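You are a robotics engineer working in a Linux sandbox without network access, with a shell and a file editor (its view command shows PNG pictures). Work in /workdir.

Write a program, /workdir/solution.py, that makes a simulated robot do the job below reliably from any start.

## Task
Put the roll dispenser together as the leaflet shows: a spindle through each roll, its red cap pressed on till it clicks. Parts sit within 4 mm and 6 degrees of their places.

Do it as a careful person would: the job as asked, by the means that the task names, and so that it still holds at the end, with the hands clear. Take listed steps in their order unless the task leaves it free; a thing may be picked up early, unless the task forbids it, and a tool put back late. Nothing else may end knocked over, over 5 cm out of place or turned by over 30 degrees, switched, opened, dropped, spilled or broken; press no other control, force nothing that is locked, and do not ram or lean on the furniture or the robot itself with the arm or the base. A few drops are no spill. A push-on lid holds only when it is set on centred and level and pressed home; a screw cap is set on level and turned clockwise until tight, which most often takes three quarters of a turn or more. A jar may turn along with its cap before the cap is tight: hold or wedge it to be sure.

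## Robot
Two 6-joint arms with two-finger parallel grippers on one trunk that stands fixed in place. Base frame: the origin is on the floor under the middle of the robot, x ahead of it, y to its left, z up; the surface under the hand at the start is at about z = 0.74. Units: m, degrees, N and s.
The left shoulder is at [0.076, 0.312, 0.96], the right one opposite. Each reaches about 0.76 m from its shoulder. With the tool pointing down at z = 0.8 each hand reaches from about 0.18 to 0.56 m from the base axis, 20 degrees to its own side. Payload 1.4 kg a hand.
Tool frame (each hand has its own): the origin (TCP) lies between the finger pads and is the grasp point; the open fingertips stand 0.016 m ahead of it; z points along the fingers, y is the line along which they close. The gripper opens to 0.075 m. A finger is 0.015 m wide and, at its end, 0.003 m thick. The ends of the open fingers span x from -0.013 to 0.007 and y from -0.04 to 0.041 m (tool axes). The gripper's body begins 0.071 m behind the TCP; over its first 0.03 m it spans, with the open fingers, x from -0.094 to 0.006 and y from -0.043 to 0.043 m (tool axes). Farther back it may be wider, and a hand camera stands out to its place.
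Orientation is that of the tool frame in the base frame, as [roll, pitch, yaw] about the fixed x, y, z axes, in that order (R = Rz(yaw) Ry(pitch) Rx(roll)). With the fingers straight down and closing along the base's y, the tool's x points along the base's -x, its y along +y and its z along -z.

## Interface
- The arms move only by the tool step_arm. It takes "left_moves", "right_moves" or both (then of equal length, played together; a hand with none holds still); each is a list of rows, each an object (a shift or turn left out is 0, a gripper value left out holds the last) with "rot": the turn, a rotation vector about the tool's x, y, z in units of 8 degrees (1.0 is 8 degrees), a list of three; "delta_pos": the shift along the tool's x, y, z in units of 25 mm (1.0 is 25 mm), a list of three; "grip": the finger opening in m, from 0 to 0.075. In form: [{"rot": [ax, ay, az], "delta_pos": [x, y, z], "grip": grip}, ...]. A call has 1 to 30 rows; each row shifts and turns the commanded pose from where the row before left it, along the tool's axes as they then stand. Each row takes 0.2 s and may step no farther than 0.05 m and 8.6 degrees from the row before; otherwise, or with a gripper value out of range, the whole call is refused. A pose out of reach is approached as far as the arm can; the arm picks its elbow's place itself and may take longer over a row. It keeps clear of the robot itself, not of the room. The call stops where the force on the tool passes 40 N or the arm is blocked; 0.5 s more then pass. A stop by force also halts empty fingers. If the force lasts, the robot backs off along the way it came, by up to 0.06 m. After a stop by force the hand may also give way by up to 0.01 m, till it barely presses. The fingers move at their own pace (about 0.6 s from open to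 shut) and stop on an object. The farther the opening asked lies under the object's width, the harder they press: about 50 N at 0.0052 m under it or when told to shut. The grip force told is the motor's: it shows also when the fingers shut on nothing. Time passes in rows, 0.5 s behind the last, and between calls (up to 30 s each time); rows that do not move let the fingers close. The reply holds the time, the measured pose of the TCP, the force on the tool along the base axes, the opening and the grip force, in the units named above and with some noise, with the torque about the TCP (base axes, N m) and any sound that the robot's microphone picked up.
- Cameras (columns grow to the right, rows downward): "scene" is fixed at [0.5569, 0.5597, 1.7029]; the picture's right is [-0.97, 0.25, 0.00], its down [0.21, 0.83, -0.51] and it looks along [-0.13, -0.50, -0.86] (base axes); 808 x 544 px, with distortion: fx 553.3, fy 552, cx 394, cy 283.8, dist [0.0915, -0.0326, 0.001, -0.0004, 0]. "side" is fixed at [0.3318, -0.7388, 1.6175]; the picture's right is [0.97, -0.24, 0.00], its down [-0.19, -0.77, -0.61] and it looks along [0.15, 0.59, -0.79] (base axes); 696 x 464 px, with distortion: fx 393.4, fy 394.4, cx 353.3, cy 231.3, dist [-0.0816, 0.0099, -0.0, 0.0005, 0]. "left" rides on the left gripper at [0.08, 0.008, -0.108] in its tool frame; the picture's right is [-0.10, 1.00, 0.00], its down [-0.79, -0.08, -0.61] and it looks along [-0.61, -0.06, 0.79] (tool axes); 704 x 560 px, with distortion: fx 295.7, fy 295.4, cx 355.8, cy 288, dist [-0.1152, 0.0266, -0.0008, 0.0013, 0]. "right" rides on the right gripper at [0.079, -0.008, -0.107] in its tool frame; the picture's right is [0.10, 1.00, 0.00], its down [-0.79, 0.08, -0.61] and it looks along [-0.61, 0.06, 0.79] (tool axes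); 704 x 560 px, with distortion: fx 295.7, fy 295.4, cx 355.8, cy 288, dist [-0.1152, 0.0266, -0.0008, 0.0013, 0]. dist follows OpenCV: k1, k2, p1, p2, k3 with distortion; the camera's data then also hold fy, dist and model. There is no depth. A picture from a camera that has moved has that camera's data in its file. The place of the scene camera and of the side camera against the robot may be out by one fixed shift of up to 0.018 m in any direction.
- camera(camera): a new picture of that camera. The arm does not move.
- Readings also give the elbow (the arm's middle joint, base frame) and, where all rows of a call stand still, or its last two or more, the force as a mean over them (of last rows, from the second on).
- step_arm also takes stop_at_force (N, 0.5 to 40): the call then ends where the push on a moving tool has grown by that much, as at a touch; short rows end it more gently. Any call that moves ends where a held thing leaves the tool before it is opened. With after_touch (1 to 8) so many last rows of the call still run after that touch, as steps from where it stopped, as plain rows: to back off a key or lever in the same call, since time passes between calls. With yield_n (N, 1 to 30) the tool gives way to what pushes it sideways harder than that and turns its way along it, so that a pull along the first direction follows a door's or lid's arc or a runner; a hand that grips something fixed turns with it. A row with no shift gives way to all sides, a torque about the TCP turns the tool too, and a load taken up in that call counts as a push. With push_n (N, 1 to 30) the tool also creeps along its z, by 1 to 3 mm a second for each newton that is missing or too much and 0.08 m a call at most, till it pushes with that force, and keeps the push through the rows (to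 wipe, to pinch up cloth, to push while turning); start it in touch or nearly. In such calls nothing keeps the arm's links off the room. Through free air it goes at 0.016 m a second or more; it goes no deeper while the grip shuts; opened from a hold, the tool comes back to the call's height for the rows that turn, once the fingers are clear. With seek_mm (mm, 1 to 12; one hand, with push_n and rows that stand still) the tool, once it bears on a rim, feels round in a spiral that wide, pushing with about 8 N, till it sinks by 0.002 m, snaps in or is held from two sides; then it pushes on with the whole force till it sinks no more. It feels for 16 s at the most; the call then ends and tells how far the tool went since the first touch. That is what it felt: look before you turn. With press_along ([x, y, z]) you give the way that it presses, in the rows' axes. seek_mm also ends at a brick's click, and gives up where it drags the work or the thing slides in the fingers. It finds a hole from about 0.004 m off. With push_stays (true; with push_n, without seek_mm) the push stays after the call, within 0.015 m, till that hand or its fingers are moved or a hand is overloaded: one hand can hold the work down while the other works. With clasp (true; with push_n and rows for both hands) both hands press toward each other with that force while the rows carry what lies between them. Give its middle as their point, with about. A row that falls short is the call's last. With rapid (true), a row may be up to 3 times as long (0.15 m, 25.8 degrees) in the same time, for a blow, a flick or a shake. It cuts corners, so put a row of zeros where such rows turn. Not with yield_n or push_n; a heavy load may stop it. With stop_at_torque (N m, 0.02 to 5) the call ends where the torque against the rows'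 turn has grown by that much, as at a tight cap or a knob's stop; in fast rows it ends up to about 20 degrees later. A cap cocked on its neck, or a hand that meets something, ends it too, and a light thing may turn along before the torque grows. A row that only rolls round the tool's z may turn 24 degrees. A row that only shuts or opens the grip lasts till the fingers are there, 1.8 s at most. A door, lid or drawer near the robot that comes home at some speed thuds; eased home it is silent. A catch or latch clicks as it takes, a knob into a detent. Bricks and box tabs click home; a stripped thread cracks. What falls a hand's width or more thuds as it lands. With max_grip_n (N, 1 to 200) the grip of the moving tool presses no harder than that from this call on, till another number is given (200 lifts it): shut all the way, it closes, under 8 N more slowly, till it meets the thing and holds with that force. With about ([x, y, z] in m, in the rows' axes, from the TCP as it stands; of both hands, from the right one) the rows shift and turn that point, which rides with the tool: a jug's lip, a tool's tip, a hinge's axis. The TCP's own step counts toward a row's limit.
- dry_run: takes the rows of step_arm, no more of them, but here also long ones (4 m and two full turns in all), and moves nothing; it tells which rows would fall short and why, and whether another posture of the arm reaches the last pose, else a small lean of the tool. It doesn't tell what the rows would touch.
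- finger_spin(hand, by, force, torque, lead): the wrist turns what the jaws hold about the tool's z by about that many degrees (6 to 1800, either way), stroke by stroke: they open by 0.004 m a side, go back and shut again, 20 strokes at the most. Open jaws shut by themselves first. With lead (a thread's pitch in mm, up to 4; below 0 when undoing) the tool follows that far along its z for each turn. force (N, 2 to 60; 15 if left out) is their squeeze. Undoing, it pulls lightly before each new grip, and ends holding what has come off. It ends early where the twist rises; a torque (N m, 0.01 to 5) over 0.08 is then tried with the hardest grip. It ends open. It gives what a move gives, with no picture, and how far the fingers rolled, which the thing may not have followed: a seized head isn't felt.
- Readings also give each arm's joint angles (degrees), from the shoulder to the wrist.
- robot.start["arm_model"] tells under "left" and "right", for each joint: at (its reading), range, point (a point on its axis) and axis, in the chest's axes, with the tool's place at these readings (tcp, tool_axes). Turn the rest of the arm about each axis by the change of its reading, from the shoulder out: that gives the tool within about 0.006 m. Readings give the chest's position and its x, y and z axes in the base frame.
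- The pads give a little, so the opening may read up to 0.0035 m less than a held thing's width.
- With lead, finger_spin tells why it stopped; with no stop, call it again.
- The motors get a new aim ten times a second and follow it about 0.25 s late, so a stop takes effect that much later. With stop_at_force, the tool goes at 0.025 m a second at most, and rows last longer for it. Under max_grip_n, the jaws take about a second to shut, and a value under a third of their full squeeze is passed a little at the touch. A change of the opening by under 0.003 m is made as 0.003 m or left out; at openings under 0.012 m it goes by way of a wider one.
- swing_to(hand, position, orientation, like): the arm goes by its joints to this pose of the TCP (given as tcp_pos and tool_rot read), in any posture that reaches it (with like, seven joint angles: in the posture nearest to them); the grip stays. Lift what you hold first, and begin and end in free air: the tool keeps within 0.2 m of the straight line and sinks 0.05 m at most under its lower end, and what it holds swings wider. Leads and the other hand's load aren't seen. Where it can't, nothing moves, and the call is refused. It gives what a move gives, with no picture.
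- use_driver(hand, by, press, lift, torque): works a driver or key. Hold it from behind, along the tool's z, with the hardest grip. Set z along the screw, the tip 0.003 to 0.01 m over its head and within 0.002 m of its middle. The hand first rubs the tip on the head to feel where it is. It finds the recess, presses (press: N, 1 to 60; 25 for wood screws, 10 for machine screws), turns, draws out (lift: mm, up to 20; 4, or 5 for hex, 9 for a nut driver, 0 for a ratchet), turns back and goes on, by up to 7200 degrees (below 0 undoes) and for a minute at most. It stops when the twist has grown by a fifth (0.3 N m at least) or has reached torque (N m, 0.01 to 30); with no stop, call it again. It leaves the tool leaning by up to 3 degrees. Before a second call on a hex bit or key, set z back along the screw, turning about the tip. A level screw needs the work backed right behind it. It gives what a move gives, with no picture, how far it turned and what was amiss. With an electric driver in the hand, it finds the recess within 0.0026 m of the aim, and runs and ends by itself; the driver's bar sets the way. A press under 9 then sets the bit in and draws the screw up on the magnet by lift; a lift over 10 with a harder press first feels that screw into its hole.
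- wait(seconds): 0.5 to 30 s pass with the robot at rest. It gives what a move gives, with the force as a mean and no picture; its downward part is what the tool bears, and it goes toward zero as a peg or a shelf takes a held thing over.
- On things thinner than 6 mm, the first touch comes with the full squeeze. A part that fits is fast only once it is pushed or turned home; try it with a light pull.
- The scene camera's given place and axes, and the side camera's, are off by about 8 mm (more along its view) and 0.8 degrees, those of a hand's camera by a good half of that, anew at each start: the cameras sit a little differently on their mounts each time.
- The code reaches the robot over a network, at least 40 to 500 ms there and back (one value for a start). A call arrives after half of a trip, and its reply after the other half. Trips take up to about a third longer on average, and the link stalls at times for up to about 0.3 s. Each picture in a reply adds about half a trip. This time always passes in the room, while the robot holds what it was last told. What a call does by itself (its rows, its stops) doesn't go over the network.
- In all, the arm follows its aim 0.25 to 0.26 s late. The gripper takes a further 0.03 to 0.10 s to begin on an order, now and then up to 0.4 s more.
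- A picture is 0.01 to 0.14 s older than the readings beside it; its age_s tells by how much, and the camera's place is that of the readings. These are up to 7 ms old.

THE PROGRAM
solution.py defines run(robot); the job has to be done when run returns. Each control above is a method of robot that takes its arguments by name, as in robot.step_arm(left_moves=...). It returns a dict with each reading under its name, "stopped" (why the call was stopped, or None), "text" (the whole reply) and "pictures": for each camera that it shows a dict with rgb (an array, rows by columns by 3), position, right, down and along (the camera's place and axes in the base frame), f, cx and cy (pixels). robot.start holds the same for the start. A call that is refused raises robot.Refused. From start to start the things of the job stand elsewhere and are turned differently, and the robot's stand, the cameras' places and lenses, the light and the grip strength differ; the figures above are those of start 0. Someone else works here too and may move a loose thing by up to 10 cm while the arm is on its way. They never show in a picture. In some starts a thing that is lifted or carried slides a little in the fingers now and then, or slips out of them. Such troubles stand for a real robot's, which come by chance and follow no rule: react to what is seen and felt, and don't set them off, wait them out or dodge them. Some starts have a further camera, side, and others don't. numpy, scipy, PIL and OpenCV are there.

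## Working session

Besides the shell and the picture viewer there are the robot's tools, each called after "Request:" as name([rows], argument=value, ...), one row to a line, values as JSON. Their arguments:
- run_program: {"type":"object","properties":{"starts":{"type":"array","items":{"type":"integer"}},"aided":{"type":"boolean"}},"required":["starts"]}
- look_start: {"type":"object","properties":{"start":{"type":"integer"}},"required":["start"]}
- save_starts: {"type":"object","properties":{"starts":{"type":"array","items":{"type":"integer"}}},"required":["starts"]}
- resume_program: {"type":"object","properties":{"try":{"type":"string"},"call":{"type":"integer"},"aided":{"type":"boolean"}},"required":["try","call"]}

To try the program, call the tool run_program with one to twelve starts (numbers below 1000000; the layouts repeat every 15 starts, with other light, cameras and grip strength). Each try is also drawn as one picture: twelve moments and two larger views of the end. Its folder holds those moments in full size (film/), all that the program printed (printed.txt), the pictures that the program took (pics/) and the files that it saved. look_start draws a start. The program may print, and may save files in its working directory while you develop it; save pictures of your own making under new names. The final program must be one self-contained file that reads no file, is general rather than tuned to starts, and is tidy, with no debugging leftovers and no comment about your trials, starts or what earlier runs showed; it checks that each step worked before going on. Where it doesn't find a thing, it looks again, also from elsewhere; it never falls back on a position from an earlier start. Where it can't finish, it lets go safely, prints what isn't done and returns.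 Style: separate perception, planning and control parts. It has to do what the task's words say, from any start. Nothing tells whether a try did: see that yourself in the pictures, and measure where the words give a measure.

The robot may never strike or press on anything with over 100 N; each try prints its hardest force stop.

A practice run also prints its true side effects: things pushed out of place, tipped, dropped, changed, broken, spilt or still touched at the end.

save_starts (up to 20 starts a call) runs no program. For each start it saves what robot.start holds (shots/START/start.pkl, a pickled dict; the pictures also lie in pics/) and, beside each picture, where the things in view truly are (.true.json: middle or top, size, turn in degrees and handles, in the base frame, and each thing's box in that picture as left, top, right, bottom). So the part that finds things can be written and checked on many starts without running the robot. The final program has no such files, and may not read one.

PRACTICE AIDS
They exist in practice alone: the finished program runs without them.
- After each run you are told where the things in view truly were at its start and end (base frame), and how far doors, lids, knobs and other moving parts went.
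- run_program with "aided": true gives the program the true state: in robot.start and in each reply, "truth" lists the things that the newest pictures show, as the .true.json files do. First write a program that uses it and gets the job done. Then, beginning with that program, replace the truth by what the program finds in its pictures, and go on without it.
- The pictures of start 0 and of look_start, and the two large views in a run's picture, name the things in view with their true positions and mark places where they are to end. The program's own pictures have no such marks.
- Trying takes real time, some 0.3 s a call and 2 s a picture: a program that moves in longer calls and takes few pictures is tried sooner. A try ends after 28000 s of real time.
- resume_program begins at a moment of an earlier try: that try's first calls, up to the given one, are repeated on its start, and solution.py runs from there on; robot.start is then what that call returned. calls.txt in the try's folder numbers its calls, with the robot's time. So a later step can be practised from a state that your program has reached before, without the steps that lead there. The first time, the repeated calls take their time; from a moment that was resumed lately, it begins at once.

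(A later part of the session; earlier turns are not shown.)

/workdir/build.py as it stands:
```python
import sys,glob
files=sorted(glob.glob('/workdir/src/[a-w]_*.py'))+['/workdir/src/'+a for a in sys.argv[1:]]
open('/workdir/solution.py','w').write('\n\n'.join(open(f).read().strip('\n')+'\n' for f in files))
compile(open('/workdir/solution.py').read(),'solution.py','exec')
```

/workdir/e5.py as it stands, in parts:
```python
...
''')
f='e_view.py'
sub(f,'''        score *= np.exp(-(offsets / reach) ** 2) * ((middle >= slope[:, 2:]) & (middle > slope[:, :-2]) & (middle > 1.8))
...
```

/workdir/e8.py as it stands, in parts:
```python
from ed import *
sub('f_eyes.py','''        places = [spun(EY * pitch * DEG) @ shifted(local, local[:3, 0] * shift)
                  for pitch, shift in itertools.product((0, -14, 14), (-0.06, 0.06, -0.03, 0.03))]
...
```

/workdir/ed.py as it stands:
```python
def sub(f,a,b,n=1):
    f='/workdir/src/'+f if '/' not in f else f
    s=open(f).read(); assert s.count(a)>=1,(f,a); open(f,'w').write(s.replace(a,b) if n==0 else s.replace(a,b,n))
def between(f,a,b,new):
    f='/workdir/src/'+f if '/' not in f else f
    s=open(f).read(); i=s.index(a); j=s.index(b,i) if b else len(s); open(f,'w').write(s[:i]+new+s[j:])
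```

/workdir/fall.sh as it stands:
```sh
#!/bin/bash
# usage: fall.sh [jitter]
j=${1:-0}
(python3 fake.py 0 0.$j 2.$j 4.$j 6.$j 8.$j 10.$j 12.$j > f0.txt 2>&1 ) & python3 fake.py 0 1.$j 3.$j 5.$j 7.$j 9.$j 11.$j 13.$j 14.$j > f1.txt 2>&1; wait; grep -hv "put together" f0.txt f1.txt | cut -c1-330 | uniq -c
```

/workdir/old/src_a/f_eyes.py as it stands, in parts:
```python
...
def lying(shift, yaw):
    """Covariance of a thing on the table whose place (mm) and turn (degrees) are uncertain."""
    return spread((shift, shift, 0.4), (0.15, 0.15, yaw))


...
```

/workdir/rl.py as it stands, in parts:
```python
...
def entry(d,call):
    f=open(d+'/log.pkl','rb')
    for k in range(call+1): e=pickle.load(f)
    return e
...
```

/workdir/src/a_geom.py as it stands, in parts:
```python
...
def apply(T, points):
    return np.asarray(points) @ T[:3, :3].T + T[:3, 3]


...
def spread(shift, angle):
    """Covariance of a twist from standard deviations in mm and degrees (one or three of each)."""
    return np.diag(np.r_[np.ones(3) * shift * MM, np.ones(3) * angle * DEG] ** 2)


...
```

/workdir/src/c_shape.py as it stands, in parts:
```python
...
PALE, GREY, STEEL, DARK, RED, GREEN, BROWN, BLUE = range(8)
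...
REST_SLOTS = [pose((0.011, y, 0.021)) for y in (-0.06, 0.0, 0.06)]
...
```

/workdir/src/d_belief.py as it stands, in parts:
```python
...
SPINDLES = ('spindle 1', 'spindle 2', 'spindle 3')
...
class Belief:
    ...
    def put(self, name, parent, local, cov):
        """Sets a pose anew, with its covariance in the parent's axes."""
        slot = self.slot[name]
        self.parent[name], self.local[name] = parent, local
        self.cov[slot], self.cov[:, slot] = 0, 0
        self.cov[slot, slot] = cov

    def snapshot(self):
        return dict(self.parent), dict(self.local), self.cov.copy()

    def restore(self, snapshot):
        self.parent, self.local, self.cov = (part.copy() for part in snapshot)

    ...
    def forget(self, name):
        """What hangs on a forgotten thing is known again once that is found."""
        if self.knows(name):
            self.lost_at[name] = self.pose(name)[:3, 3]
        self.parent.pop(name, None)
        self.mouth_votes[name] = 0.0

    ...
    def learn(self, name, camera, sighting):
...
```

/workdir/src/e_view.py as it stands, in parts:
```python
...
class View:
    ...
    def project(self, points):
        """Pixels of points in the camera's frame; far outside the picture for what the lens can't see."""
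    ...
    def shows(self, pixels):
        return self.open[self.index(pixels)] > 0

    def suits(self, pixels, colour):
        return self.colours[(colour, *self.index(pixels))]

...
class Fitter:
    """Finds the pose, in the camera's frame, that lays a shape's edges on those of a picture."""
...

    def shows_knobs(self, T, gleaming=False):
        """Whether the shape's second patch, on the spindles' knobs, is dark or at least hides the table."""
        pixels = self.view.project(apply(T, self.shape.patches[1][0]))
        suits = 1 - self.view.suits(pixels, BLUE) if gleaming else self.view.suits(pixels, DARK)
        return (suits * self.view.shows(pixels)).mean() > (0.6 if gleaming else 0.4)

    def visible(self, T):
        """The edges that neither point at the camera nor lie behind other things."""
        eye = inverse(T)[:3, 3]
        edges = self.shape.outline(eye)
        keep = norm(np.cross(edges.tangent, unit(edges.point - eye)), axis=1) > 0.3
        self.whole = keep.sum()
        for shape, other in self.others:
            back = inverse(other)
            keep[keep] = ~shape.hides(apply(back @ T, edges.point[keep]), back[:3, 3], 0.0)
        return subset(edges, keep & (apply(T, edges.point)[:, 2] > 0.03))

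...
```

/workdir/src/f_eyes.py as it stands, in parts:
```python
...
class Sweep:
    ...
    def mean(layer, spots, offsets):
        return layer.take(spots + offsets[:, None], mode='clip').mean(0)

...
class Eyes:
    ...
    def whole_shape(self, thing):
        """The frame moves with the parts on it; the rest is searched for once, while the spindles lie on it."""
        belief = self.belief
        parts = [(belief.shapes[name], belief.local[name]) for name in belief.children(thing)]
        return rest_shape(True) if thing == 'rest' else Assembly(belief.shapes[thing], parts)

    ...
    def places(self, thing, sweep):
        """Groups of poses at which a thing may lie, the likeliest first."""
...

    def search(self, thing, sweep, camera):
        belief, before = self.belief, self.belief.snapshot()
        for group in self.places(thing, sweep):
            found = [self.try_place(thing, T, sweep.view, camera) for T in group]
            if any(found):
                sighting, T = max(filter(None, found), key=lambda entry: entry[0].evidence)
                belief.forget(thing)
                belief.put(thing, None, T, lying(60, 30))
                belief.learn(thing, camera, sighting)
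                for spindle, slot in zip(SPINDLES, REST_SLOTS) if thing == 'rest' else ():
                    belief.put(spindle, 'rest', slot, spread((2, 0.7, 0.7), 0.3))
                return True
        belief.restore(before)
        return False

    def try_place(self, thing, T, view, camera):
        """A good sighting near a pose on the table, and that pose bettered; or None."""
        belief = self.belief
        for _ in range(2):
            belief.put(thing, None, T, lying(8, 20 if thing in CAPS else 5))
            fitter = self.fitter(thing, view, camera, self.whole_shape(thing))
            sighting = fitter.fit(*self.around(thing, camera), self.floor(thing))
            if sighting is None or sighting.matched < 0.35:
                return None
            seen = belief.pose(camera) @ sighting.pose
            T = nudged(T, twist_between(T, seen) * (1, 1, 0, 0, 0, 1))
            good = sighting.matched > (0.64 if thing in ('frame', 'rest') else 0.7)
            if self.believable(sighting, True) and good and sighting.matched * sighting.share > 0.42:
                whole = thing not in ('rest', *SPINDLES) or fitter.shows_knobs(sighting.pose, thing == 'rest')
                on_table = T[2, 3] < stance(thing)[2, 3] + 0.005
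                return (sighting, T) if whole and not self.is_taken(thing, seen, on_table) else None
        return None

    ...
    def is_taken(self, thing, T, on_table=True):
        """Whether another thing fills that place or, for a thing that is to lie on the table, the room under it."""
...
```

```bash
cd /workdir && cat > e1.py <<'E'
from ed import *
between('e_view.py','    def shows_knobs','    def visible','''    def shows_knobs(self, T, gleaming=False):
        """Whether the shape's second patch, on the spindles' knobs, is dark or, where they may gleam, a dim grey."""
        pixels = self.view.project(apply(T, self.shape.patches[1][0]))
        dark, steel, pale = (self.view.suits(pixels, colour) for colour in (DARK, STEEL, PALE))
        return (np.maximum(dark, gleaming * (steel - pale)) * self.view.shows(pixels)).mean() > 0.4

''')
between('f_eyes.py','    def search(self','    def try_place','''    def search(self, thing, sweep, camera):
        belief, before = self.belief, self.belief.snapshot()
        fitter = Fitter(sweep.view, self.whole_shape(thing))
        for group in self.places(thing, sweep):
            found = filter(None, (self.try_place(thing, T, sweep.view, camera) for T in group))
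            sighting, T = max(found, key=lambda entry: entry[0].evidence, default=(None, None))
            if sighting and (thing not in ('rest', *SPINDLES) or fitter.shows_knobs(sighting.pose, thing == 'rest')):
                belief.forget(thing)
                belief.put(thing, None, T, lying(60, 30))
                belief.learn(thing, camera, sighting)
                for spindle, slot in zip(SPINDLES, REST_SLOTS) if thing == 'rest' else ():
                    belief.put(spindle, 'rest', slot, spread((2, 0.7, 0.7), 0.3))
                return True
        belief.restore(before)
        return False

''')
sub('f_eyes.py','''                whole = thing not in ('rest', *SPINDLES) or fitter.shows_knobs(sighting.pose, thing == 'rest')
''','')
sub('f_eyes.py',"return (sighting, T) if whole and not self.is_taken(thing, seen, on_table) else None","return None if self.is_taken(thing, seen, on_table) else (sighting, T)")
E
python3 e1.py && python3 build.py x_dev.py && time ./fall.sh 0
```

```text
      1 == 0: t 516 calls 267 pics 51 compute 16 (worst 9.6) real~24 min frame [395.  40.] -84 takes 15 {('seat_roll', 'right', 'frame'): -0.3}
      1 == 2: t 483 calls 254 pics 48 compute 12 (worst 6.6) real~23 min frame [365.  40.] -84 takes 14 {('fit_bar', 'bar', 'frame'): -0.9}
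      1 == 4: t 542 calls 279 pics 54 compute 21 (worst 7.8) real~25 min frame [ 425. -160.] -90 takes 16 
      1 == 6: t 512 calls 265 pics 51 compute 13 (worst 6.4) real~24 min frame [365. 240.] -72 takes 15 {('fit_bar', 'bar', 'frame'): -0.9}
      1 == 8: t 589 calls 303 pics 59 compute 24 (worst 10.8) real~28 min frame [425. 340.] -108 takes 18 
      1 == 10: t 589 calls 303 pics 60 compute 19 (worst 4.4) real~28 min frame [365. 340.] -96 takes 18 
      1 == 12: t 474 calls 252 pics 48 compute 11 (worst 5.6) real~23 min frame [380.  60.] -72 takes 14 
      1 == 1: t 566 calls 290 pics 57 compute 13 (worst 4.6) real~27 min frame [440. 300.] -108 takes 17 
      1 == 3: t 526 calls 273 pics 53 compute 14 (worst 5.3) real~25 min frame [335. 140.] -90 takes 15 {('hook', 'right', 'bar'): -1.2, ('fit_bar', 'bar', 'frame'): -0.9}
      1 == 5: t 541 calls 280 pics 53 compute 20 (worst 12.0) real~25 min frame [ 350. -180.] -78 takes 16 
      1 == 7: t 510 calls 266 pics 51 compute 13 (worst 6.0) real~24 min frame [440. 100.] -72 takes 15 {('fit_cap', 'left', 'spindle 3'): -0.4}
      1 == 9: t 505 calls 264 pics 51 compute 11 (worst 5.2) real~24 min frame [380. 100.] -102 takes 15 
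      1 == 11: t 573 calls 291 pics 57 compute 26 (worst 9.5) real~27 min frame [ 365. -220.] -114 takes 17 {('shift', 'right', 'table'): -0.2}
      1 == 13: t 475 calls 253 pics 48 compute 11 (worst 4.7) real~23 min frame [425. 100.] -78 takes 14 {('fit_bar', 'bar', 'frame'): -0.7}
      1 == 14: t 622 calls 311 pics 60 compute 27 (worst 8.3) real~29 min frame [ 470. -140.] -96 takes 18 {('fit_bar', 'bar', 'frame'): -0.7}
real	2m33.515s
user	4m24.847s
sys	0m14.088s
```

Request:
run_program(starts=[171,175,165,152,177,178,179,181,183,184,185,188], aided=true)

```text
start 171: the program ran to its end; ended at 815 s after 549 calls; force stops 1, the hardest at 40 N; side effects: dp cap is still touched; picture: runs/040_start171/film.png
truly, at the start (base frame, m): dispenser frame middle [0.53, 0.171, 0.769], turned -94.0 degrees; baking paper refill middle [0.519, 0.413, 0.762], turned -86.0 degrees; cling film refill middle [0.676, 0.454, 0.762], turned -53.0 degrees; food bag refill middle [0.32, 0.315, 0.762], turned 86.0 degrees; spindle middle [0.401, -0.125, 0.761], turned 8.0 degrees; spindle middle [0.461, -0.117, 0.761], turned 8.0 degrees; spindle middle [0.52, -0.109, 0.761], turned 8.0 degrees; guide bar middle [0.643, -0.167, 0.751], turned -91.0 degrees; end cap middle [0.321, 0.555, 0.754], turned -22.0 degrees; end cap middle [0.321, 0.619, 0.754], turned 15.0 degrees; end cap middle [0.5, 0.619, 0.754], turned 30.0 degrees; foil sample middle [0.298, -0.599, 0.751], turned -2.0 degrees; paper sample middle [0.473, -0.604, 0.751], turned 3.0 degrees; spindle rest middle [0.459, -0.106, 0.752], turned -82.0 degrees; sample box inner wall middle [0.388, -0.719, 0.741], turned to -0.0 degrees (shut 90.0, open 0.0); sample box wall top middle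 [0.388, -0.75, 0.741], turned to -0.0 degrees (shut 90.0, open 0.0)
truly, at the end (base frame, m): dispenser frame middle [0.33, 0.218, 0.769], turned -76.0 degrees; baking paper refill middle [0.288, 0.208, 0.776], turned -76.0 degrees; cling film refill middle [0.346, 0.223, 0.776], turned 104.0 degrees; food bag refill middle [0.405, 0.237, 0.776], turned -76.0 degrees; spindle middle [0.288, 0.204, 0.776], turned 14.0 degrees; spindle middle [0.405, 0.232, 0.776], turned 13.0 degrees; spindle middle [0.347, 0.218, 0.776], turned 14.0 degrees; guide bar middle [0.643, -0.167, 0.751], turned -91.0 degrees; end cap middle [0.257, 0.331, 0.776], turned 14.0 degrees; end cap middle [0.375, 0.36, 0.776], turned 13.0 degrees; end cap middle [0.434, 0.601, 0.81], turned 58.0 degrees; spindle rest middle [0.458, -0.106, 0.752], turned -83.0 degrees; red label screen middle [0.457, 0.975, 0.746], turned -85.0 degrees; yellow label screen middle [0.542, 0.997, 0.746], turned -93.0 degrees; leaflet middle [0.809, 0.124, 0.873], turned -85.0 degrees
truly, parts that move: sample box inner wall turns from 90 (shut) to 0 (open) degrees: -0 at the start, -0 to -0 on the way, -0 at the end; sample box wall top turns from 90 (shut) to 0 (open) degrees: -0 at the start, -0 to -0 on the way, -0 at the end; sample box right front ear turns from 90 (shut) to 0 (open) degrees: -0 at the start, -0 to -0 on the way, -0 at the end
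Setback Trouble('the right hand did not get hold of the spindle 3') call 267
Setback Trouble('the right hand did not get hold of the spindle 3') call 292
Setback Trouble('the right hand did not get hold of the spindle 3') call 305
Setback Trouble('the spindle 3 does not stand out far enough for its cap') call 353
Setback Trouble('the spindle 3 does not stand out far enough for its cap') call 391
Setback Trouble('the spindle 3 does not stand out far enough for its cap') call 412
Setback Trouble('the spindle 3 does not stand out far enough for its cap') call 433
Setback Trouble('the spindle 3 does not stand out far enough for its cap') call 454
Setback Trouble('the spindle 3 does not stand out far enough for its cap') call 528
Setback Trouble('the spindle 3 does not stand out far enough for its cap') call 549
Traceback (most recent call last):
  File "solution.py", line 3192, in attempt
    work(*a); return True
    ~~~~^^^^
  File "solution.py", line 3203, in method
    return getattr(Job, name)(self, *a, **k)
           ~~~~~~~~~~~~~~~~~~^^^^^^^^^^^^^^^
  File "solution.py", line 2998, in fit_cap
    self.hold_knob(spindle)
    ~~~~~~~~~~~~~~^^^^^^^^^
  File "solution.py", line 3014, in hold_knob
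    raise Trouble(f'the {spindle} does not stand out far enough for its cap')
<run_path>.Trouble: the spindle 3 does not stand out far enough for its cap

During handling of the above exception, another exception occurred:

Traceback (most recent call last):
  File "solution.py", line 3212, in run
    try: job.run()
         ~~~~~~~^^
  File "solution.py", line 2676, in run
    worked = self.attempt(step.work)
  File "solution.py", line 3197, in attempt
    if self.troubles > MOST_TROUBLES: raise Enough(str(trouble))
                                      ^^^^^^^^^^^^^^^^^^^^^^^^^^
<run_path>.Enough: the spindle 3 does not stand out far enough for its cap

start 175: the program ran to its end; ended at 675 s after 460 calls; force stops 1, the hardest at 41 N; side effects: none; picture: runs/040_start175/film.png
truly, at the start (base frame, m): dispenser frame middle [0.453, 0.291, 0.769], turned -1.0 degrees; baking paper refill middle [0.514, 0.548, 0.762], turned -84.0 degrees; cling film refill middle [0.685, 0.565, 0.762], turned 178.0 degrees; food bag refill middle [0.371, 0.569, 0.762], turned 38.0 degrees; spindle middle [0.331, 0.006, 0.761], turned -15.0 degrees; spindle middle [0.389, -0.01, 0.761], turned -15.0 degrees; spindle middle [0.447, -0.025, 0.761], turned -15.0 degrees; guide bar middle [0.616, -0.249, 0.751], turned -17.0 degrees; end cap middle [0.331, 0.69, 0.754], turned 30.0 degrees; end cap middle [0.521, 0.765, 0.754], turned -18.0 degrees; end cap middle [0.597, 0.634, 0.754], turned -19.0 degrees; spindle rest middle [0.391, 0.001, 0.752], turned -105.0 degrees
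truly, at the end (base frame, m): dispenser frame middle [0.349, 0.344, 0.769], turned -90.0 degrees; baking paper refill middle [0.305, 0.345, 0.776], turned 90.0 degrees; cling film refill middle [0.365, 0.344, 0.776], turned -90.0 degrees; food bag refill middle [0.425, 0.344, 0.776], turned -91.0 degrees; spindle middle [0.306, 0.34, 0.776], turned -1.0 degrees; spindle middle [0.366, 0.34, 0.776], turned -1.0 degrees; spindle middle [0.426, 0.339, 0.776], turned 180.0 degrees; guide bar middle [0.26, 0.345, 0.765], turned -90.0 degrees; end cap middle [0.427, 0.47, 0.776], turned 0.0 degrees; end cap middle [0.307, 0.471, 0.776], turned 179.0 degrees; end cap middle [0.367, 0.471, 0.776], turned 179.0 degrees; foil sample middle [0.298, -0.499, 0.751], turned -2.0 degrees; paper sample middle [0.473, -0.504, 0.751], turned 3.0 degrees; sample box inner wall middle [0.388, -0.619, 0.741], turned to -0.0 degrees (shut 90.0, open 0.0); sample box wall top middle [0.388, -0.65, 0.741], turned to -0.0 degrees (shut 90.0, open 0.0); sample box right front ear middle [0.251, -0.682, 0.741], turned to -0.0 degrees (shut 90.0, open 0.0)
truly, parts that move: sample box inner wall turns from 90 (shut) to 0 (open) degrees: -0 at the start, -0 to -0 on the way, -0 at the end; sample box wall top turns from 90 (shut) to 0 (open) degrees: -0 at the start, -0 to -0 on the way, -0 at the end; sample box right front ear turns from 90 (shut) to 0 (open) degrees: -0 at the start, -0 to -0 on the way, -0 at the end; sample box front wall turns from 90 (shut) to 0 (open) degrees: -0 at the start, -0 to -0 on the way, -0 at the end
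Setback Trouble('the spindle 1 is not at its place yet') call 144
Setback Trouble('the spindle 1 is not at its place yet') call 164
Setback Trouble('a move was stopped in row 3 (left hand): the force on the tool passed its limit at 41 N (the readings are from after the stop); the commanded pose is now the measured one') call 419
The dispenser is put together.

start 165: the program ran to its end; ended at 749 s after 509 calls; force stops 0; side effects: none; picture: runs/040_start165/film.png
truly, at the start (base frame, m): dispenser frame middle [0.329, 0.037, 0.769], turned -177.0 degrees; baking paper refill middle [0.369, 0.314, 0.762], turned -93.0 degrees; cling film refill middle [0.723, 0.286, 0.762], turned 14.0 degrees; food bag refill middle [0.569, -0.042, 0.762], turned 27.0 degrees; spindle middle [0.414, -0.312, 0.761], turned 3.0 degrees; spindle middle [0.474, -0.309, 0.761], turned 3.0 degrees; spindle middle [0.534, -0.306, 0.761], turned 3.0 degrees; guide bar middle [0.509, -0.533, 0.751], turned 171.0 degrees; end cap middle [0.521, 0.275, 0.754], turned 19.0 degrees; end cap middle [0.437, 0.347, 0.754], turned -22.0 degrees; end cap middle [0.567, 0.385, 0.754], turned -16.0 degrees; spindle rest middle [0.473, -0.298, 0.752], turned -87.0 degrees; foil sample middle [0.298, -0.799, 0.751], turned -2.0 degrees
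truly, at the end (base frame, m): dispenser frame middle [0.362, 0.059, 0.769], turned -77.0 degrees; baking paper refill middle [0.32, 0.05, 0.776], turned 103.0 degrees; cling film refill middle [0.377, 0.061, 0.776], turned -77.0 degrees; food bag refill middle [0.437, 0.077, 0.776], turned 103.0 degrees; spindle middle [0.321, 0.045, 0.776], turned 13.0 degrees; spindle middle [0.436, 0.071, 0.776], turned 13.0 degrees; spindle middle [0.379, 0.058, 0.776], turned 13.0 degrees; guide bar middle [0.276, 0.039, 0.765], turned 103.0 degrees; end cap middle [0.349, 0.186, 0.776], turned 13.0 degrees; end cap middle [0.407, 0.199, 0.776], turned 13.0 degrees; end cap middle [0.291, 0.172, 0.776], turned 13.0 degrees; spindle rest middle [0.425, -0.224, 0.752], turned -105.0 degrees; foil sample middle [0.298, -0.799, 0.751], turned -2.0 degrees
Setback Trouble('the frame cannot be slid to its site') call 21
Setback Trouble('the guide bar does not go onto its pegs') call 463
The dispenser is put together.

start 152: the program ran to its end; ended at 563 s after 386 calls; force stops 0; side effects: none; picture: runs/040_start152/film.png
truly, at the start (base frame, m): dispenser frame middle [0.553, -0.029, 0.769], turned -92.0 degrees; baking paper refill middle [0.525, 0.208, 0.762], turned -81.0 degrees; cling film refill middle [0.623, 0.236, 0.762], turned -83.0 degrees; food bag refill middle [0.371, 0.251, 0.762], turned -165.0 degrees; spindle middle [0.435, -0.303, 0.761], turned -9.0 degrees; spindle middle [0.494, -0.312, 0.761], turned -9.0 degrees; spindle middle [0.554, -0.322, 0.761], turned -9.0 degrees; guide bar middle [0.625, -0.56, 0.751], turned -145.0 degrees; end cap middle [0.426, 0.34, 0.754], turned -4.0 degrees; end cap middle [0.352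, 0.467, 0.754], turned 13.0 degrees; end cap middle [0.479, 0.381, 0.754], turned -37.0 degrees; spindle rest middle [0.496, -0.301, 0.752], turned -99.0 degrees; red label screen middle [0.457, 0.775, 0.746], turned -85.0 degrees
truly, at the end (base frame, m): dispenser frame middle [0.361, 0.047, 0.769], turned -85.0 degrees; baking paper refill middle [0.319, 0.043, 0.776], turned 95.0 degrees; cling film refill middle [0.378, 0.049, 0.776], turned 95.0 degrees; food bag refill middle [0.436, 0.054, 0.776], turned 95.0 degrees; spindle middle [0.377, 0.044, 0.776], turned 5.0 degrees; spindle middle [0.318, 0.039, 0.776], turned 5.0 degrees; spindle middle [0.437, 0.05, 0.776], turned 5.0 degrees; guide bar middle [0.273, 0.04, 0.765], turned -85.0 degrees; end cap middle [0.306, 0.17, 0.776], turned 5.0 degrees; end cap middle [0.425, 0.18, 0.776], turned 5.0 degrees; end cap middle [0.365, 0.175, 0.776], turned 5.0 degrees; spindle rest middle [0.495, -0.301, 0.752], turned -100.0 degrees; foil sample middle [0.298, -0.799, 0.751], turned -2.0 degrees
truly, parts that move: sample box inner wall turns from 90 (shut) to 0 (open) degrees: -0 at the start, -0 to -0 on the way, -0 at the end; sample box left front ear turns from 90 (shut) to 0 (open) degrees: -0 at the start, -0 to -0 on the way, -0 at the end
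The dispenser is put together.

start 177: the program ran to its end; ended at 1086 s after 375 calls; force stops 0; side effects: none; picture: runs/040_start177/film.png
truly, at the start (base frame, m): dispenser frame middle [0.576, 0.028, 0.769], turned -95.0 degrees; baking paper refill middle [0.384, 0.378, 0.762], turned 0.0 degrees; cling film refill middle [0.682, 0.309, 0.762], turned 104.0 degrees; food bag refill middle [0.378, 0.253, 0.762], turned -143.0 degrees; spindle middle [0.447, -0.279, 0.761], turned 17.0 degrees; spindle middle [0.504, -0.261, 0.761], turned 17.0 degrees; spindle middle [0.562, -0.243, 0.761], turned 17.0 degrees; guide bar middle [0.5, -0.525, 0.751], turned 24.0 degrees; end cap middle [0.404, 0.445, 0.754], turned -14.0 degrees; end cap middle [0.564, 0.512, 0.754], turned 15.0 degrees; end cap middle [0.528, 0.459, 0.754], turned 32.0 degrees; spindle rest middle [0.501, -0.251, 0.752], turned -73.0 degrees; foil sample middle [0.348, -0.749, 0.751], turned -2.0 degrees
truly, at the end (base frame, m): dispenser frame middle [0.461, 0.084, 0.769], turned -72.0 degrees; baking paper refill middle [0.384, 0.378, 0.762], turned 0.0 degrees; cling film refill middle [0.974, 0.357, 0.762], turned 99.0 degrees; food bag refill middle [0.533, 0.109, 0.776], turned 108.0 degrees; spindle middle [0.447, -0.279, 0.761], turned 17.0 degrees; spindle middle [0.504, -0.261, 0.761], turned 17.0 degrees; spindle middle [0.562, -0.243, 0.761], turned 17.0 degrees; guide bar middle [0.5, -0.525, 0.751], turned 24.0 degrees; end cap middle [0.404, 0.445, 0.754], turned -14.0 degrees; end cap middle [0.564, 0.512, 0.754], turned 15.0 degrees; end cap middle [0.528, 0.459, 0.754], turned 32.0 degrees; spindle rest middle [0.501, -0.251, 0.752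], turned -73.0 degrees; foil sample middle [0.348, -0.749, 0.751], turned -2.0 degrees
truly, parts that move: sample box inner wall turns from 90 (shut) to 0 (open) degrees: -0 at the start, -0 to -0 on the way, -0 at the end; sample box wall top turns from 90 (shut) to 0 (open) degrees: -0 at the start, -0 to -0 on the way, -0 at the end
Setback Trouble('the white roll is no longer in the left hand') call 60
Setback Trouble('the white roll is nowhere to be seen') call 111
Setback Trouble('the white roll is nowhere to be seen') call 162
Setback Trouble('the white roll is nowhere to be seen') call 212
Setback Trouble('the white roll is nowhere to be seen') call 264
Setback Trouble('the white roll is nowhere to be seen') call 316
Setback Trouble('the white roll is nowhere to be seen') call 368
Not done: finding the white roll, laying in the white roll, laying in the brown roll, fitting spindle 1, fitting spindle 2, fitting spindle 3, fitting cap 1, fitting cap 2, fitting cap 3, fitting the guide bar

start 178: the program ran to its end; ended at 661 s after 404 calls; force stops 1, the hardest at 40 N; side effects: none; picture: runs/040_start178/film.png
truly, at the start (base frame, m): dispenser frame middle [0.57, 0.047, 0.769], turned -91.0 degrees; baking paper refill middle [0.576, 0.29, 0.762], turned -94.0 degrees; cling film refill middle [0.656, 0.28, 0.762], turned -84.0 degrees; food bag refill middle [0.39, 0.283, 0.762], turned -6.0 degrees; spindle middle [0.392, -0.279, 0.761], turned 26.0 degrees; spindle middle [0.446, -0.254, 0.761], turned 26.0 degrees; spindle middle [0.501, -0.228, 0.761], turned 26.0 degrees; guide bar middle [0.67, -0.483, 0.751], turned -2.0 degrees; end cap middle [0.478, 0.421, 0.754], turned 9.0 degrees; end cap middle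 [0.514, 0.507, 0.754], turned -2.0 degrees; end cap middle [0.44, 0.347, 0.754], turned -19.0 degrees; spindle rest middle [0.441, -0.244, 0.752], turned -64.0 degrees
truly, at the end (base frame, m): dispenser frame middle [0.401, 0.099, 0.769], turned -77.0 degrees; baking paper refill middle [0.358, 0.089, 0.776], turned 103.0 degrees; cling film refill middle [0.417, 0.104, 0.776], turned 103.0 degrees; food bag refill middle [0.476, 0.116, 0.776], turned -77.0 degrees; spindle middle [0.418, 0.098, 0.776], turned 13.0 degrees; spindle middle [0.36, 0.085, 0.776], turned 13.0 degrees; spindle middle [0.477, 0.112, 0.776], turned 13.0 degrees; guide bar middle [0.315, 0.079, 0.765], turned 103.0 degrees; end cap middle [0.389, 0.226, 0.776], turned 13.0 degrees; end cap middle [0.331, 0.213, 0.776], turned 13.0 degrees; end cap middle [0.448, 0.239, 0.776], turned 13.0 degrees; spindle rest middle [0.464, -0.252, 0.752], turned -75.0 degrees; foil sample middle [0.348, -0.749, 0.751], turned -2.0 degrees
truly, parts that move: sample box inner wall turns from 90 (shut) to 0 (open) degrees: -0 at the start, -0 to -0 on the way, -0 at the end
Setback Trouble('a move was stopped in row 3 (left hand): the force on the tool passed its limit at 40 N (the readings are from after the stop); the commanded pose is now the measured one') call 39
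The dispenser is put together.

start 179: the program ran to its end; ended at 636 s after 434 calls; force stops 0; side effects: none; picture: runs/040_start179/film.png
truly, at the start (base frame, m): dispenser frame middle [0.553, -0.21, 0.769], turned -97.0 degrees; baking paper refill middle [0.493, 0.047, 0.762], turned -107.0 degrees; cling film refill middle [0.694, 0.127, 0.762], turned -113.0 degrees; food bag refill middle [0.34, -0.191, 0.762], turned -67.0 degrees; spindle middle [0.41, -0.535, 0.761], turned 30.0 degrees; spindle middle [0.462, -0.504, 0.761], turned 30.0 degrees; spindle middle [0.514, -0.474, 0.761], turned 30.0 degrees; guide bar middle [0.525, -0.737, 0.751], turned 20.0 degrees; end cap middle [0.427, 0.182, 0.754], turned 27.0 degrees; end cap middle [0.484, 0.297, 0.754], turned 29.0 degrees; end cap middle [0.397, 0.096, 0.754], turned -15.0 degrees; red label screen middle [0.457, 0.575, 0.746], turned -85.0 degrees; spindle rest middle [0.456, -0.495, 0.752], turned -60.0 degrees; yellow label screen middle [0.542, 0.597, 0.746], turned -93.0 degrees
truly, at the end (base frame, m): dispenser frame middle [0.33, -0.142, 0.769], turned -75.0 degrees; baking paper refill middle [0.287, -0.152, 0.776], turned 104.0 degrees; cling film refill middle [0.345, -0.137, 0.776], turned 105.0 degrees; food bag refill middle [0.402, -0.121, 0.776], turned 105.0 degrees; spindle middle [0.288, -0.157, 0.776], turned 14.0 degrees; spindle middle [0.346, -0.142, 0.776], turned 14.0 degrees; spindle middle [0.404, -0.127, 0.776], turned -166.0 degrees; guide bar middle [0.244, -0.165, 0.765], turned 104.0 degrees; end cap middle [0.372, 0.0, 0.776], turned -166.0 degrees; end cap middle [0.256, -0.03, 0.776], turned 14.0 degrees; end cap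 middle [0.313, -0.015, 0.776], turned -166.0 degrees; spindle rest middle [0.456, -0.495, 0.752], turned -60.0 degrees; red label screen middle [0.457, 0.575, 0.746], turned -85.0 degrees; yellow label screen middle [0.542, 0.597, 0.746], turned -93.0 degrees
truly, parts that move: sample box inner wall turns from 90 (shut) to 0 (open) degrees: -0 at the start, -0 to -0 on the way, -0 at the end; sample box wall top turns from 90 (shut) to 0 (open) degrees: -0 at the start, -0 to -0 on the way, -0 at the end
The dispenser is put together.

start 181: the program ran to its end; ended at 705 s after 470 calls; force stops 0; side effects: none; picture: runs/040_start181/film.png
truly, at the start (base frame, m): dispenser frame middle [0.512, 0.25, 0.769], turned -85.0 degrees; baking paper refill middle [0.25, 0.682, 0.762], turned -90.0 degrees; cling film refill middle [0.271, 0.342, 0.762], turned 72.0 degrees; food bag refill middle [0.561, 0.514, 0.762], turned -73.0 degrees; spindle middle [0.299, -0.072, 0.761], turned 32.0 degrees; spindle middle [0.35, -0.04, 0.761], turned 32.0 degrees; spindle middle [0.401, -0.008, 0.761], turned 32.0 degrees; guide bar middle [0.511, -0.253, 0.751], turned -14.0 degrees; end cap middle [0.378, 0.642, 0.754], turned 11.0 degrees; end cap middle [0.5, 0.701, 0.754], turned -4.0 degrees; end cap middle [0.444, 0.674, 0.754], turned -19.0 degrees; spindle rest middle [0.344, -0.031, 0.752], turned -58.0 degrees
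truly, at the end (base frame, m): dispenser frame middle [0.46, 0.302, 0.769], turned -108.0 degrees; baking paper refill middle [0.418, 0.316, 0.776], turned 72.0 degrees; cling film refill middle [0.475, 0.298, 0.776], turned -108.0 degrees; food bag refill middle [0.532, 0.28, 0.776], turned 72.0 degrees; spindle middle [0.53, 0.274, 0.776], turned 162.0 degrees; spindle middle [0.474, 0.293, 0.776], turned 162.0 degrees; spindle middle [0.416, 0.311, 0.776], turned -18.0 degrees; guide bar middle [0.376, 0.33, 0.765], turned -108.0 degrees; end cap middle [0.458, 0.436, 0.776], turned -18.0 degrees; end cap middle [0.515, 0.417, 0.776], turned -18.0 degrees; end cap middle [0.571, 0.398, 0.776], turned 162.0 degrees; foil sample middle [0.248, -0.549, 0.751], turned -2.0 degrees; paper sample middle [0.423, -0.554, 0.751], turned 3.0 degrees; sample box inner wall middle [0.338, -0.669, 0.741], turned to -0.0 degrees (shut 90.0, open 0.0); sample box wall top middle [0.338, -0.7, 0.741], turned to -0.0 degrees (shut 90.0, open 0.0); sample box front wall middle [0.338, -0.731, 0.741], turned to -0.0 degrees (shut 90.0, open 0.0)
truly, parts that move: sample box inner wall turns from 90 (shut) to 0 (open) degrees: -0 at the start, -0 to -0 on the way, -0 at the end; sample box wall top turns from 90 (shut) to 0 (open) degrees: -0 at the start, -0 to -0 on the way, -0 at the end; sample box front wall turns from 90 (shut) to 0 (open) degrees: -0 at the start, -0 to -0 on the way, -0 at the end
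Setback Trouble('the white roll is no longer in the left hand') call 60
The dispenser is put together.

start 183: the program ran to its end; ended at 335 s after 220 calls; force stops 0; side effects: none; picture: runs/040_start183/film.png
truly, at the start (base frame, m): dispenser frame middle [0.506, 0.087, 0.769], turned -82.0 degrees; baking paper refill middle [0.491, 0.339, 0.762], turned -90.0 degrees; cling film refill middle [0.724, 0.385, 0.762], turned 4.0 degrees; food bag refill middle [0.351, 0.334, 0.762], turned 161.0 degrees; spindle middle [0.437, -0.209, 0.761], turned 2.0 degrees; spindle middle [0.497, -0.207, 0.761], turned 2.0 degrees; spindle middle [0.557, -0.205, 0.761], turned 2.0 degrees; guide bar middle [0.723, -0.259, 0.751], turned -79.0 degrees; end cap middle [0.44, 0.494, 0.754], turned -30.0 degrees; end cap middle [0.472, 0.552, 0.754], turned 35.0 degrees; end cap middle [0.603, 0.529, 0.754], turned -7.0 degrees; spindle rest middle [0.496, -0.196, 0.752], turned -88.0 degrees; foil sample middle [0.298, -0.699, 0.751], turned -2.0 degrees; paper sample middle [0.473, -0.704, 0.751], turned 3.0 degrees
truly, at the end (base frame, m): dispenser frame middle [0.358, 0.126, 0.769], turned -82.0 degrees; baking paper refill middle [0.315, 0.122, 0.776], turned 98.0 degrees; cling film refill middle [0.374, 0.129, 0.776], turned -82.0 degrees; food bag refill middle [0.433, 0.141, 0.776], turned 98.0 degrees; spindle middle [0.437, -0.209, 0.761], turned 2.0 degrees; spindle middle [0.434, 0.132, 0.776], turned 8.0 degrees; spindle middle [0.315, 0.116, 0.776], turned 8.0 degrees; guide bar middle [0.723, -0.259, 0.751], turned -79.0 degrees; end cap middle [0.44, 0.494, 0.754], turned -30.0 degrees; end cap middle [0.472, 0.552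, 0.754], turned 35.0 degrees; end cap middle [0.603, 0.529, 0.754], turned -7.0 degrees; spindle rest middle [0.496, -0.196, 0.752], turned -88.0 degrees
ight hand was kept short') call 203
Setback Crowded('the left hand was kept short') call 205
Setback Crowded('the left hand was kept short') call 209
Setback Crowded('the right hand was kept short') call 213
Setback Crowded('the left hand was kept short') call 215
Setback Crowded('the right hand was kept short') call 220
Traceback (most recent call last):
  File "solution.py", line 2322, in go
    return arms.travel(hand, way, opening)
           ~~~~~~~~~~~^^^^^^^^^^^^^^^^^^^^
  File "solution.py", line 2216, in travel
    raise trouble
<run_path>.Crowded: the right hand was kept short

During handling of the above exception, another exception occurred:

Traceback (most recent call last):
  File "solution.py", line 2332, in park
    self.retire(hand)
    ~~~~~~~~~~~^^^^^^
  File "solution.py", line 2340, in retire
    self.arms.travel(hand, way or [self.arms.joints_for(hand, PARKING[hand])], speed=0.19 if way else 0.08)
    ~~~~~~~~~~~~~~~~^^^^^^^^^^^^^^^^^^^^^^^^^^^^^^^^^^^^^^^^^^^^^^^^^^^^^^^^^^^^^^^^^^^^^^^^^^^^^^^^^^^^^^^
  File "solution.py", line 2216, in travel
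    raise trouble
<run_path>.Crowded: the left hand was kept short

During handling of the above exception, another exception occurred:

Traceback (most recent call last):
  File "solution.py", line 2471, in approach
    self.go(choice.hand, backed(tool, HOVER), pick_station(belief, name).opening)
    ~~~~~~~^^^^^^^^^^^^^^^^^^^^^^^^^^^^^^^^^^^^^^^^^^^^^^^^^^^^^^^^^^^^^^^^^^^^^^
  File "solution.py", line 2326, in go
    self.park(other)
    ~~~~~~~~~^^^^^^^
  File "solution.py", line 2334, in park
    self.retire(OTHER[hand])
    ~~~~~~~~~~~^^^^^^^^^^^^^
  File "solution.py", line 2340, in retire
    self.arms.travel(hand, way or [self.arms.joints_for(hand, PARKING[hand])], speed=0.19 if way else 0.08)
    ~~~~~~~~~~~~~~~~^^^^^^^^^^^^^^^^^^^^^^^^^^^^^^^^^^^^^^^^^^^^^^^^^^^^^^^^^^^^^^^^^^^^^^^^^^^^^^^^^^^^^^^
  File "solution.py", line 2216, in travel
    raise trouble
<run_path>.Crowded: the right hand was kept short

During handling of the above exception, another exception occurred:

Traceback (most recent call last):
  File "solution.py", line 3212, in run
    try: job.run()
         ~~~~~~~^^
  File "solution.py", line 2676, in run
    worked = self.attempt(step.work)
  File "solution.py", line 3197, in attempt
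    if self.troubles > MOST_TROUBLES: raise Enough(str(trouble))
                                      ^^^^^^^^^^^^^^^^^^^^^^^^^^
<run_path>.Enough: the right hand was kept short

start 184: the program ran to its end; ended at 779 s after 445 calls; force stops 2, the hardest at 53 N; side effects: none; picture: runs/040_start184/film.png
truly, at the start (base frame, m): dispenser frame middle [0.493, -0.258, 0.769], turned -93.0 degrees; baking paper refill middle [0.507, -0.023, 0.762], turned -89.0 degrees; cling film refill middle [0.711, 0.067, 0.762], turned -25.0 degrees; food bag refill middle [0.256, -0.202, 0.762], turned -96.0 degrees; spindle middle [0.441, -0.524, 0.761], turned -4.0 degrees; spindle middle [0.501, -0.528, 0.761], turned -4.0 degrees; spindle middle [0.561, -0.532, 0.761], turned -4.0 degrees; guide bar middle [0.291, -0.575, 0.751], turned -58.0 degrees; end cap middle [0.324, 0.133, 0.754], turned 26.0 degrees; end cap middle [0.359, 0.228, 0.754], turned 25.0 degrees; end cap middle [0.458, 0.16, 0.754], turned 2.0 degrees; spindle rest middle [0.501, -0.517, 0.752], turned -94.0 degrees
truly, at the end (base frame, m): dispenser frame middle [0.35, -0.237, 0.769], turned -114.0 degrees; baking paper refill middle [0.309, -0.221, 0.776], turned -114.0 degrees; cling film refill middle [0.364, -0.244, 0.776], turned -114.0 degrees; food bag refill middle [0.419, -0.268, 0.776], turned -114.0 degrees; spindle middle [0.417, -0.271, 0.776], turned -24.0 degrees; spindle middle [0.362, -0.247, 0.776], turned -24.0 degrees; spindle middle [0.308, -0.224, 0.776], turned -24.0 degrees; guide bar middle [0.269, -0.2, 0.765], turned 66.0 degrees; end cap middle [0.361, -0.104, 0.776], turned -24.0 degrees; end cap middle [0.47, -0.152, 0.776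], turned 155.0 degrees; end cap middle [0.415, -0.127, 0.776], turned -24.0 degrees; red label screen middle [0.407, 0.525, 0.746], turned -85.0 degrees; spindle rest middle [0.502, -0.517, 0.752], turned -94.0 degrees; yellow label screen middle [0.492, 0.547, 0.746], turned -93.0 degrees
Setback Trouble('a move was stopped in row 2 (right hand): the force on the tool passed its limit at 53 N (the readings are from after the stop); the commanded pose is now the measured one') call 381
Setback Trouble('a move was stopped in row 2 (right hand): the force on the tool passed its limit at 46 N (the readings are from after the stop); the commanded pose is now the measured one') call 385
The dispenser is put together.

start 185: the program ran to its end; ended at 605 s after 398 calls; force stops 0; side effects: none; picture: runs/040_start185/film.png
truly, at the start (base frame, m): dispenser frame middle [0.359, -0.227, 0.769], turned 93.0 degrees; baking paper refill middle [0.553, -0.114, 0.762], turned -92.0 degrees; cling film refill middle [0.62, -0.061, 0.762], turned -91.0 degrees; food bag refill middle [0.466, 0.202, 0.762], turned -178.0 degrees; spindle middle [0.351, -0.517, 0.761], turned -24.0 degrees; spindle middle [0.406, -0.541, 0.761], turned -24.0 degrees; spindle middle [0.461, -0.566, 0.761], turned -24.0 degrees; guide bar middle [0.542, -0.806, 0.751], turned 177.0 degrees; end cap middle [0.345, 0.057, 0.754], turned -23.0 degrees; end cap middle [0.445, 0.137, 0.754], turned 17.0 degrees; end cap middle [0.571, 0.088, 0.754], turned -6.0 degrees; red label screen middle [0.457, 0.475, 0.746], turned -85.0 degrees; yellow label screen middle [0.542, 0.497, 0.746], turned -93.0 degrees; spindle rest middle [0.41, -0.531, 0.752], turned -114.0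 degrees
truly, at the end (base frame, m): dispenser frame middle [0.355, -0.175, 0.769], turned -84.0 degrees; baking paper refill middle [0.311, -0.179, 0.776], turned 97.0 degrees; cling film refill middle [0.371, -0.172, 0.776], turned 97.0 degrees; food bag refill middle [0.43, -0.165, 0.776], turned 96.0 degrees; spindle middle [0.312, -0.184, 0.776], turned 6.0 degrees; spindle middle [0.371, -0.177, 0.776], turned 6.0 degrees; spindle middle [0.43, -0.17, 0.776], turned 6.0 degrees; guide bar middle [0.266, -0.184, 0.765], turned -84.0 degrees; end cap middle [0.357, -0.047, 0.776], turned 6.0 degrees; end cap middle [0.416, -0.04, 0.776], turned 6.0 degrees; end cap middle [0.297, -0.054, 0.776], turned 6.0 degrees; spindle rest middle [0.41, -0.531, 0.752], turned -114.0 degrees; red label screen middle [0.457, 0.475, 0.746], turned -85.0 degrees; yellow label screen middle [0.542, 0.497, 0.746], turned -93.0 degrees
truly, parts that move: sample box inner wall turns from 90 (shut) to 0 (open) degrees: -0 at the start, -0 to -0 on the way, -0 at the end
The dispenser is put together.

start 188: the program ran to its end; ended at 767 s after 467 calls; force stops 0; side effects: none; picture: runs/040_start188/film.png
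truly, at the start (base frame, m): dispenser frame middle [0.545, 0.224, 0.769], turned 93.0 degrees; baking paper refill middle [0.258, 0.46, 0.762], turned -85.0 degrees; cling film refill middle [0.637, 0.514, 0.762], turned 4.0 degrees; food bag refill middle [0.358, 0.303, 0.762], turned -103.0 degrees; spindle middle [0.383, -0.034, 0.761], turned -31.0 degrees; spindle middle [0.435, -0.065, 0.761], turned -31.0 degrees; spindle middle [0.486, -0.096, 0.761], turned -31.0 degrees; guide bar middle [0.635, -0.317, 0.751], turned 23.0 degrees; end cap middle [0.514, 0.628, 0.754], turned -15.0 degrees; end cap middle [0.452, 0.619, 0.754], turned 19.0 degrees; end cap middle [0.398, 0.606, 0.754], turned 23.0 degrees; spindle rest middle [0.44, -0.055, 0.752], turned -121.0 degrees
truly, at the end (base frame, m): dispenser frame middle [0.345, 0.279, 0.769], turned -71.0 degrees; baking paper refill middle [0.304, 0.267, 0.776], turned 109.0 degrees; cling film refill middle [0.359, 0.285, 0.776], turned -70.0 degrees; food bag refill middle [0.418, 0.305, 0.776], turned 109.0 degrees; spindle middle [0.305, 0.261, 0.776], turned 19.0 degrees; spindle middle [0.362, 0.28, 0.776], turned 19.0 degrees; spindle middle [0.418, 0.3, 0.776], turned -161.0 degrees; guide bar middle [0.262, 0.25, 0.765], turned 109.0 degrees; end cap middle [0.262, 0.384, 0.776], turned 19.0 degrees; end cap middle [0.318, 0.404, 0.776], turned 19.0 degrees; end cap middle [0.375, 0.424, 0.776], turned 19.0 degrees; foil sample middle [0.298, -0.599, 0.751], turned -2.0 degrees; paper sample middle [0.473, -0.604, 0.751], turned 3.0 degrees; sample box inner wall middle [0.388, -0.719, 0.741], turned to -0.0 degrees (shut 90.0, open 0.0); sample box wall top middle [0.388, -0.75, 0.741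], turned to -0.0 degrees (shut 90.0, open 0.0); sample box right front ear middle [0.251, -0.782, 0.741], turned to -0.0 degrees (shut 90.0, open 0.0)
truly, parts that move: sample box inner wall turns from 90 (shut) to 0 (open) degrees: -0 at the start, -0 to -0 on the way, -0 at the end; sample box right front ear turns from 90 (shut) to 0 (open) degrees: -0 at the start, -0 to -0 on the way, -0 at the end; sample box wall top turns from 90 (shut) to 0 (open) degrees: -0 at the start, -0 to -0 on the way, -0 at the end; sample box front wall turns from 90 (shut) to 0 (open) degrees: -0 at the start, -0 to -0 on the way, -0 at the end
Setback Trouble('the green roll is no longer in the left hand') call 26
Setback Trouble('the frame cannot be slid to its site') call 48
The dispenser is put together.
```

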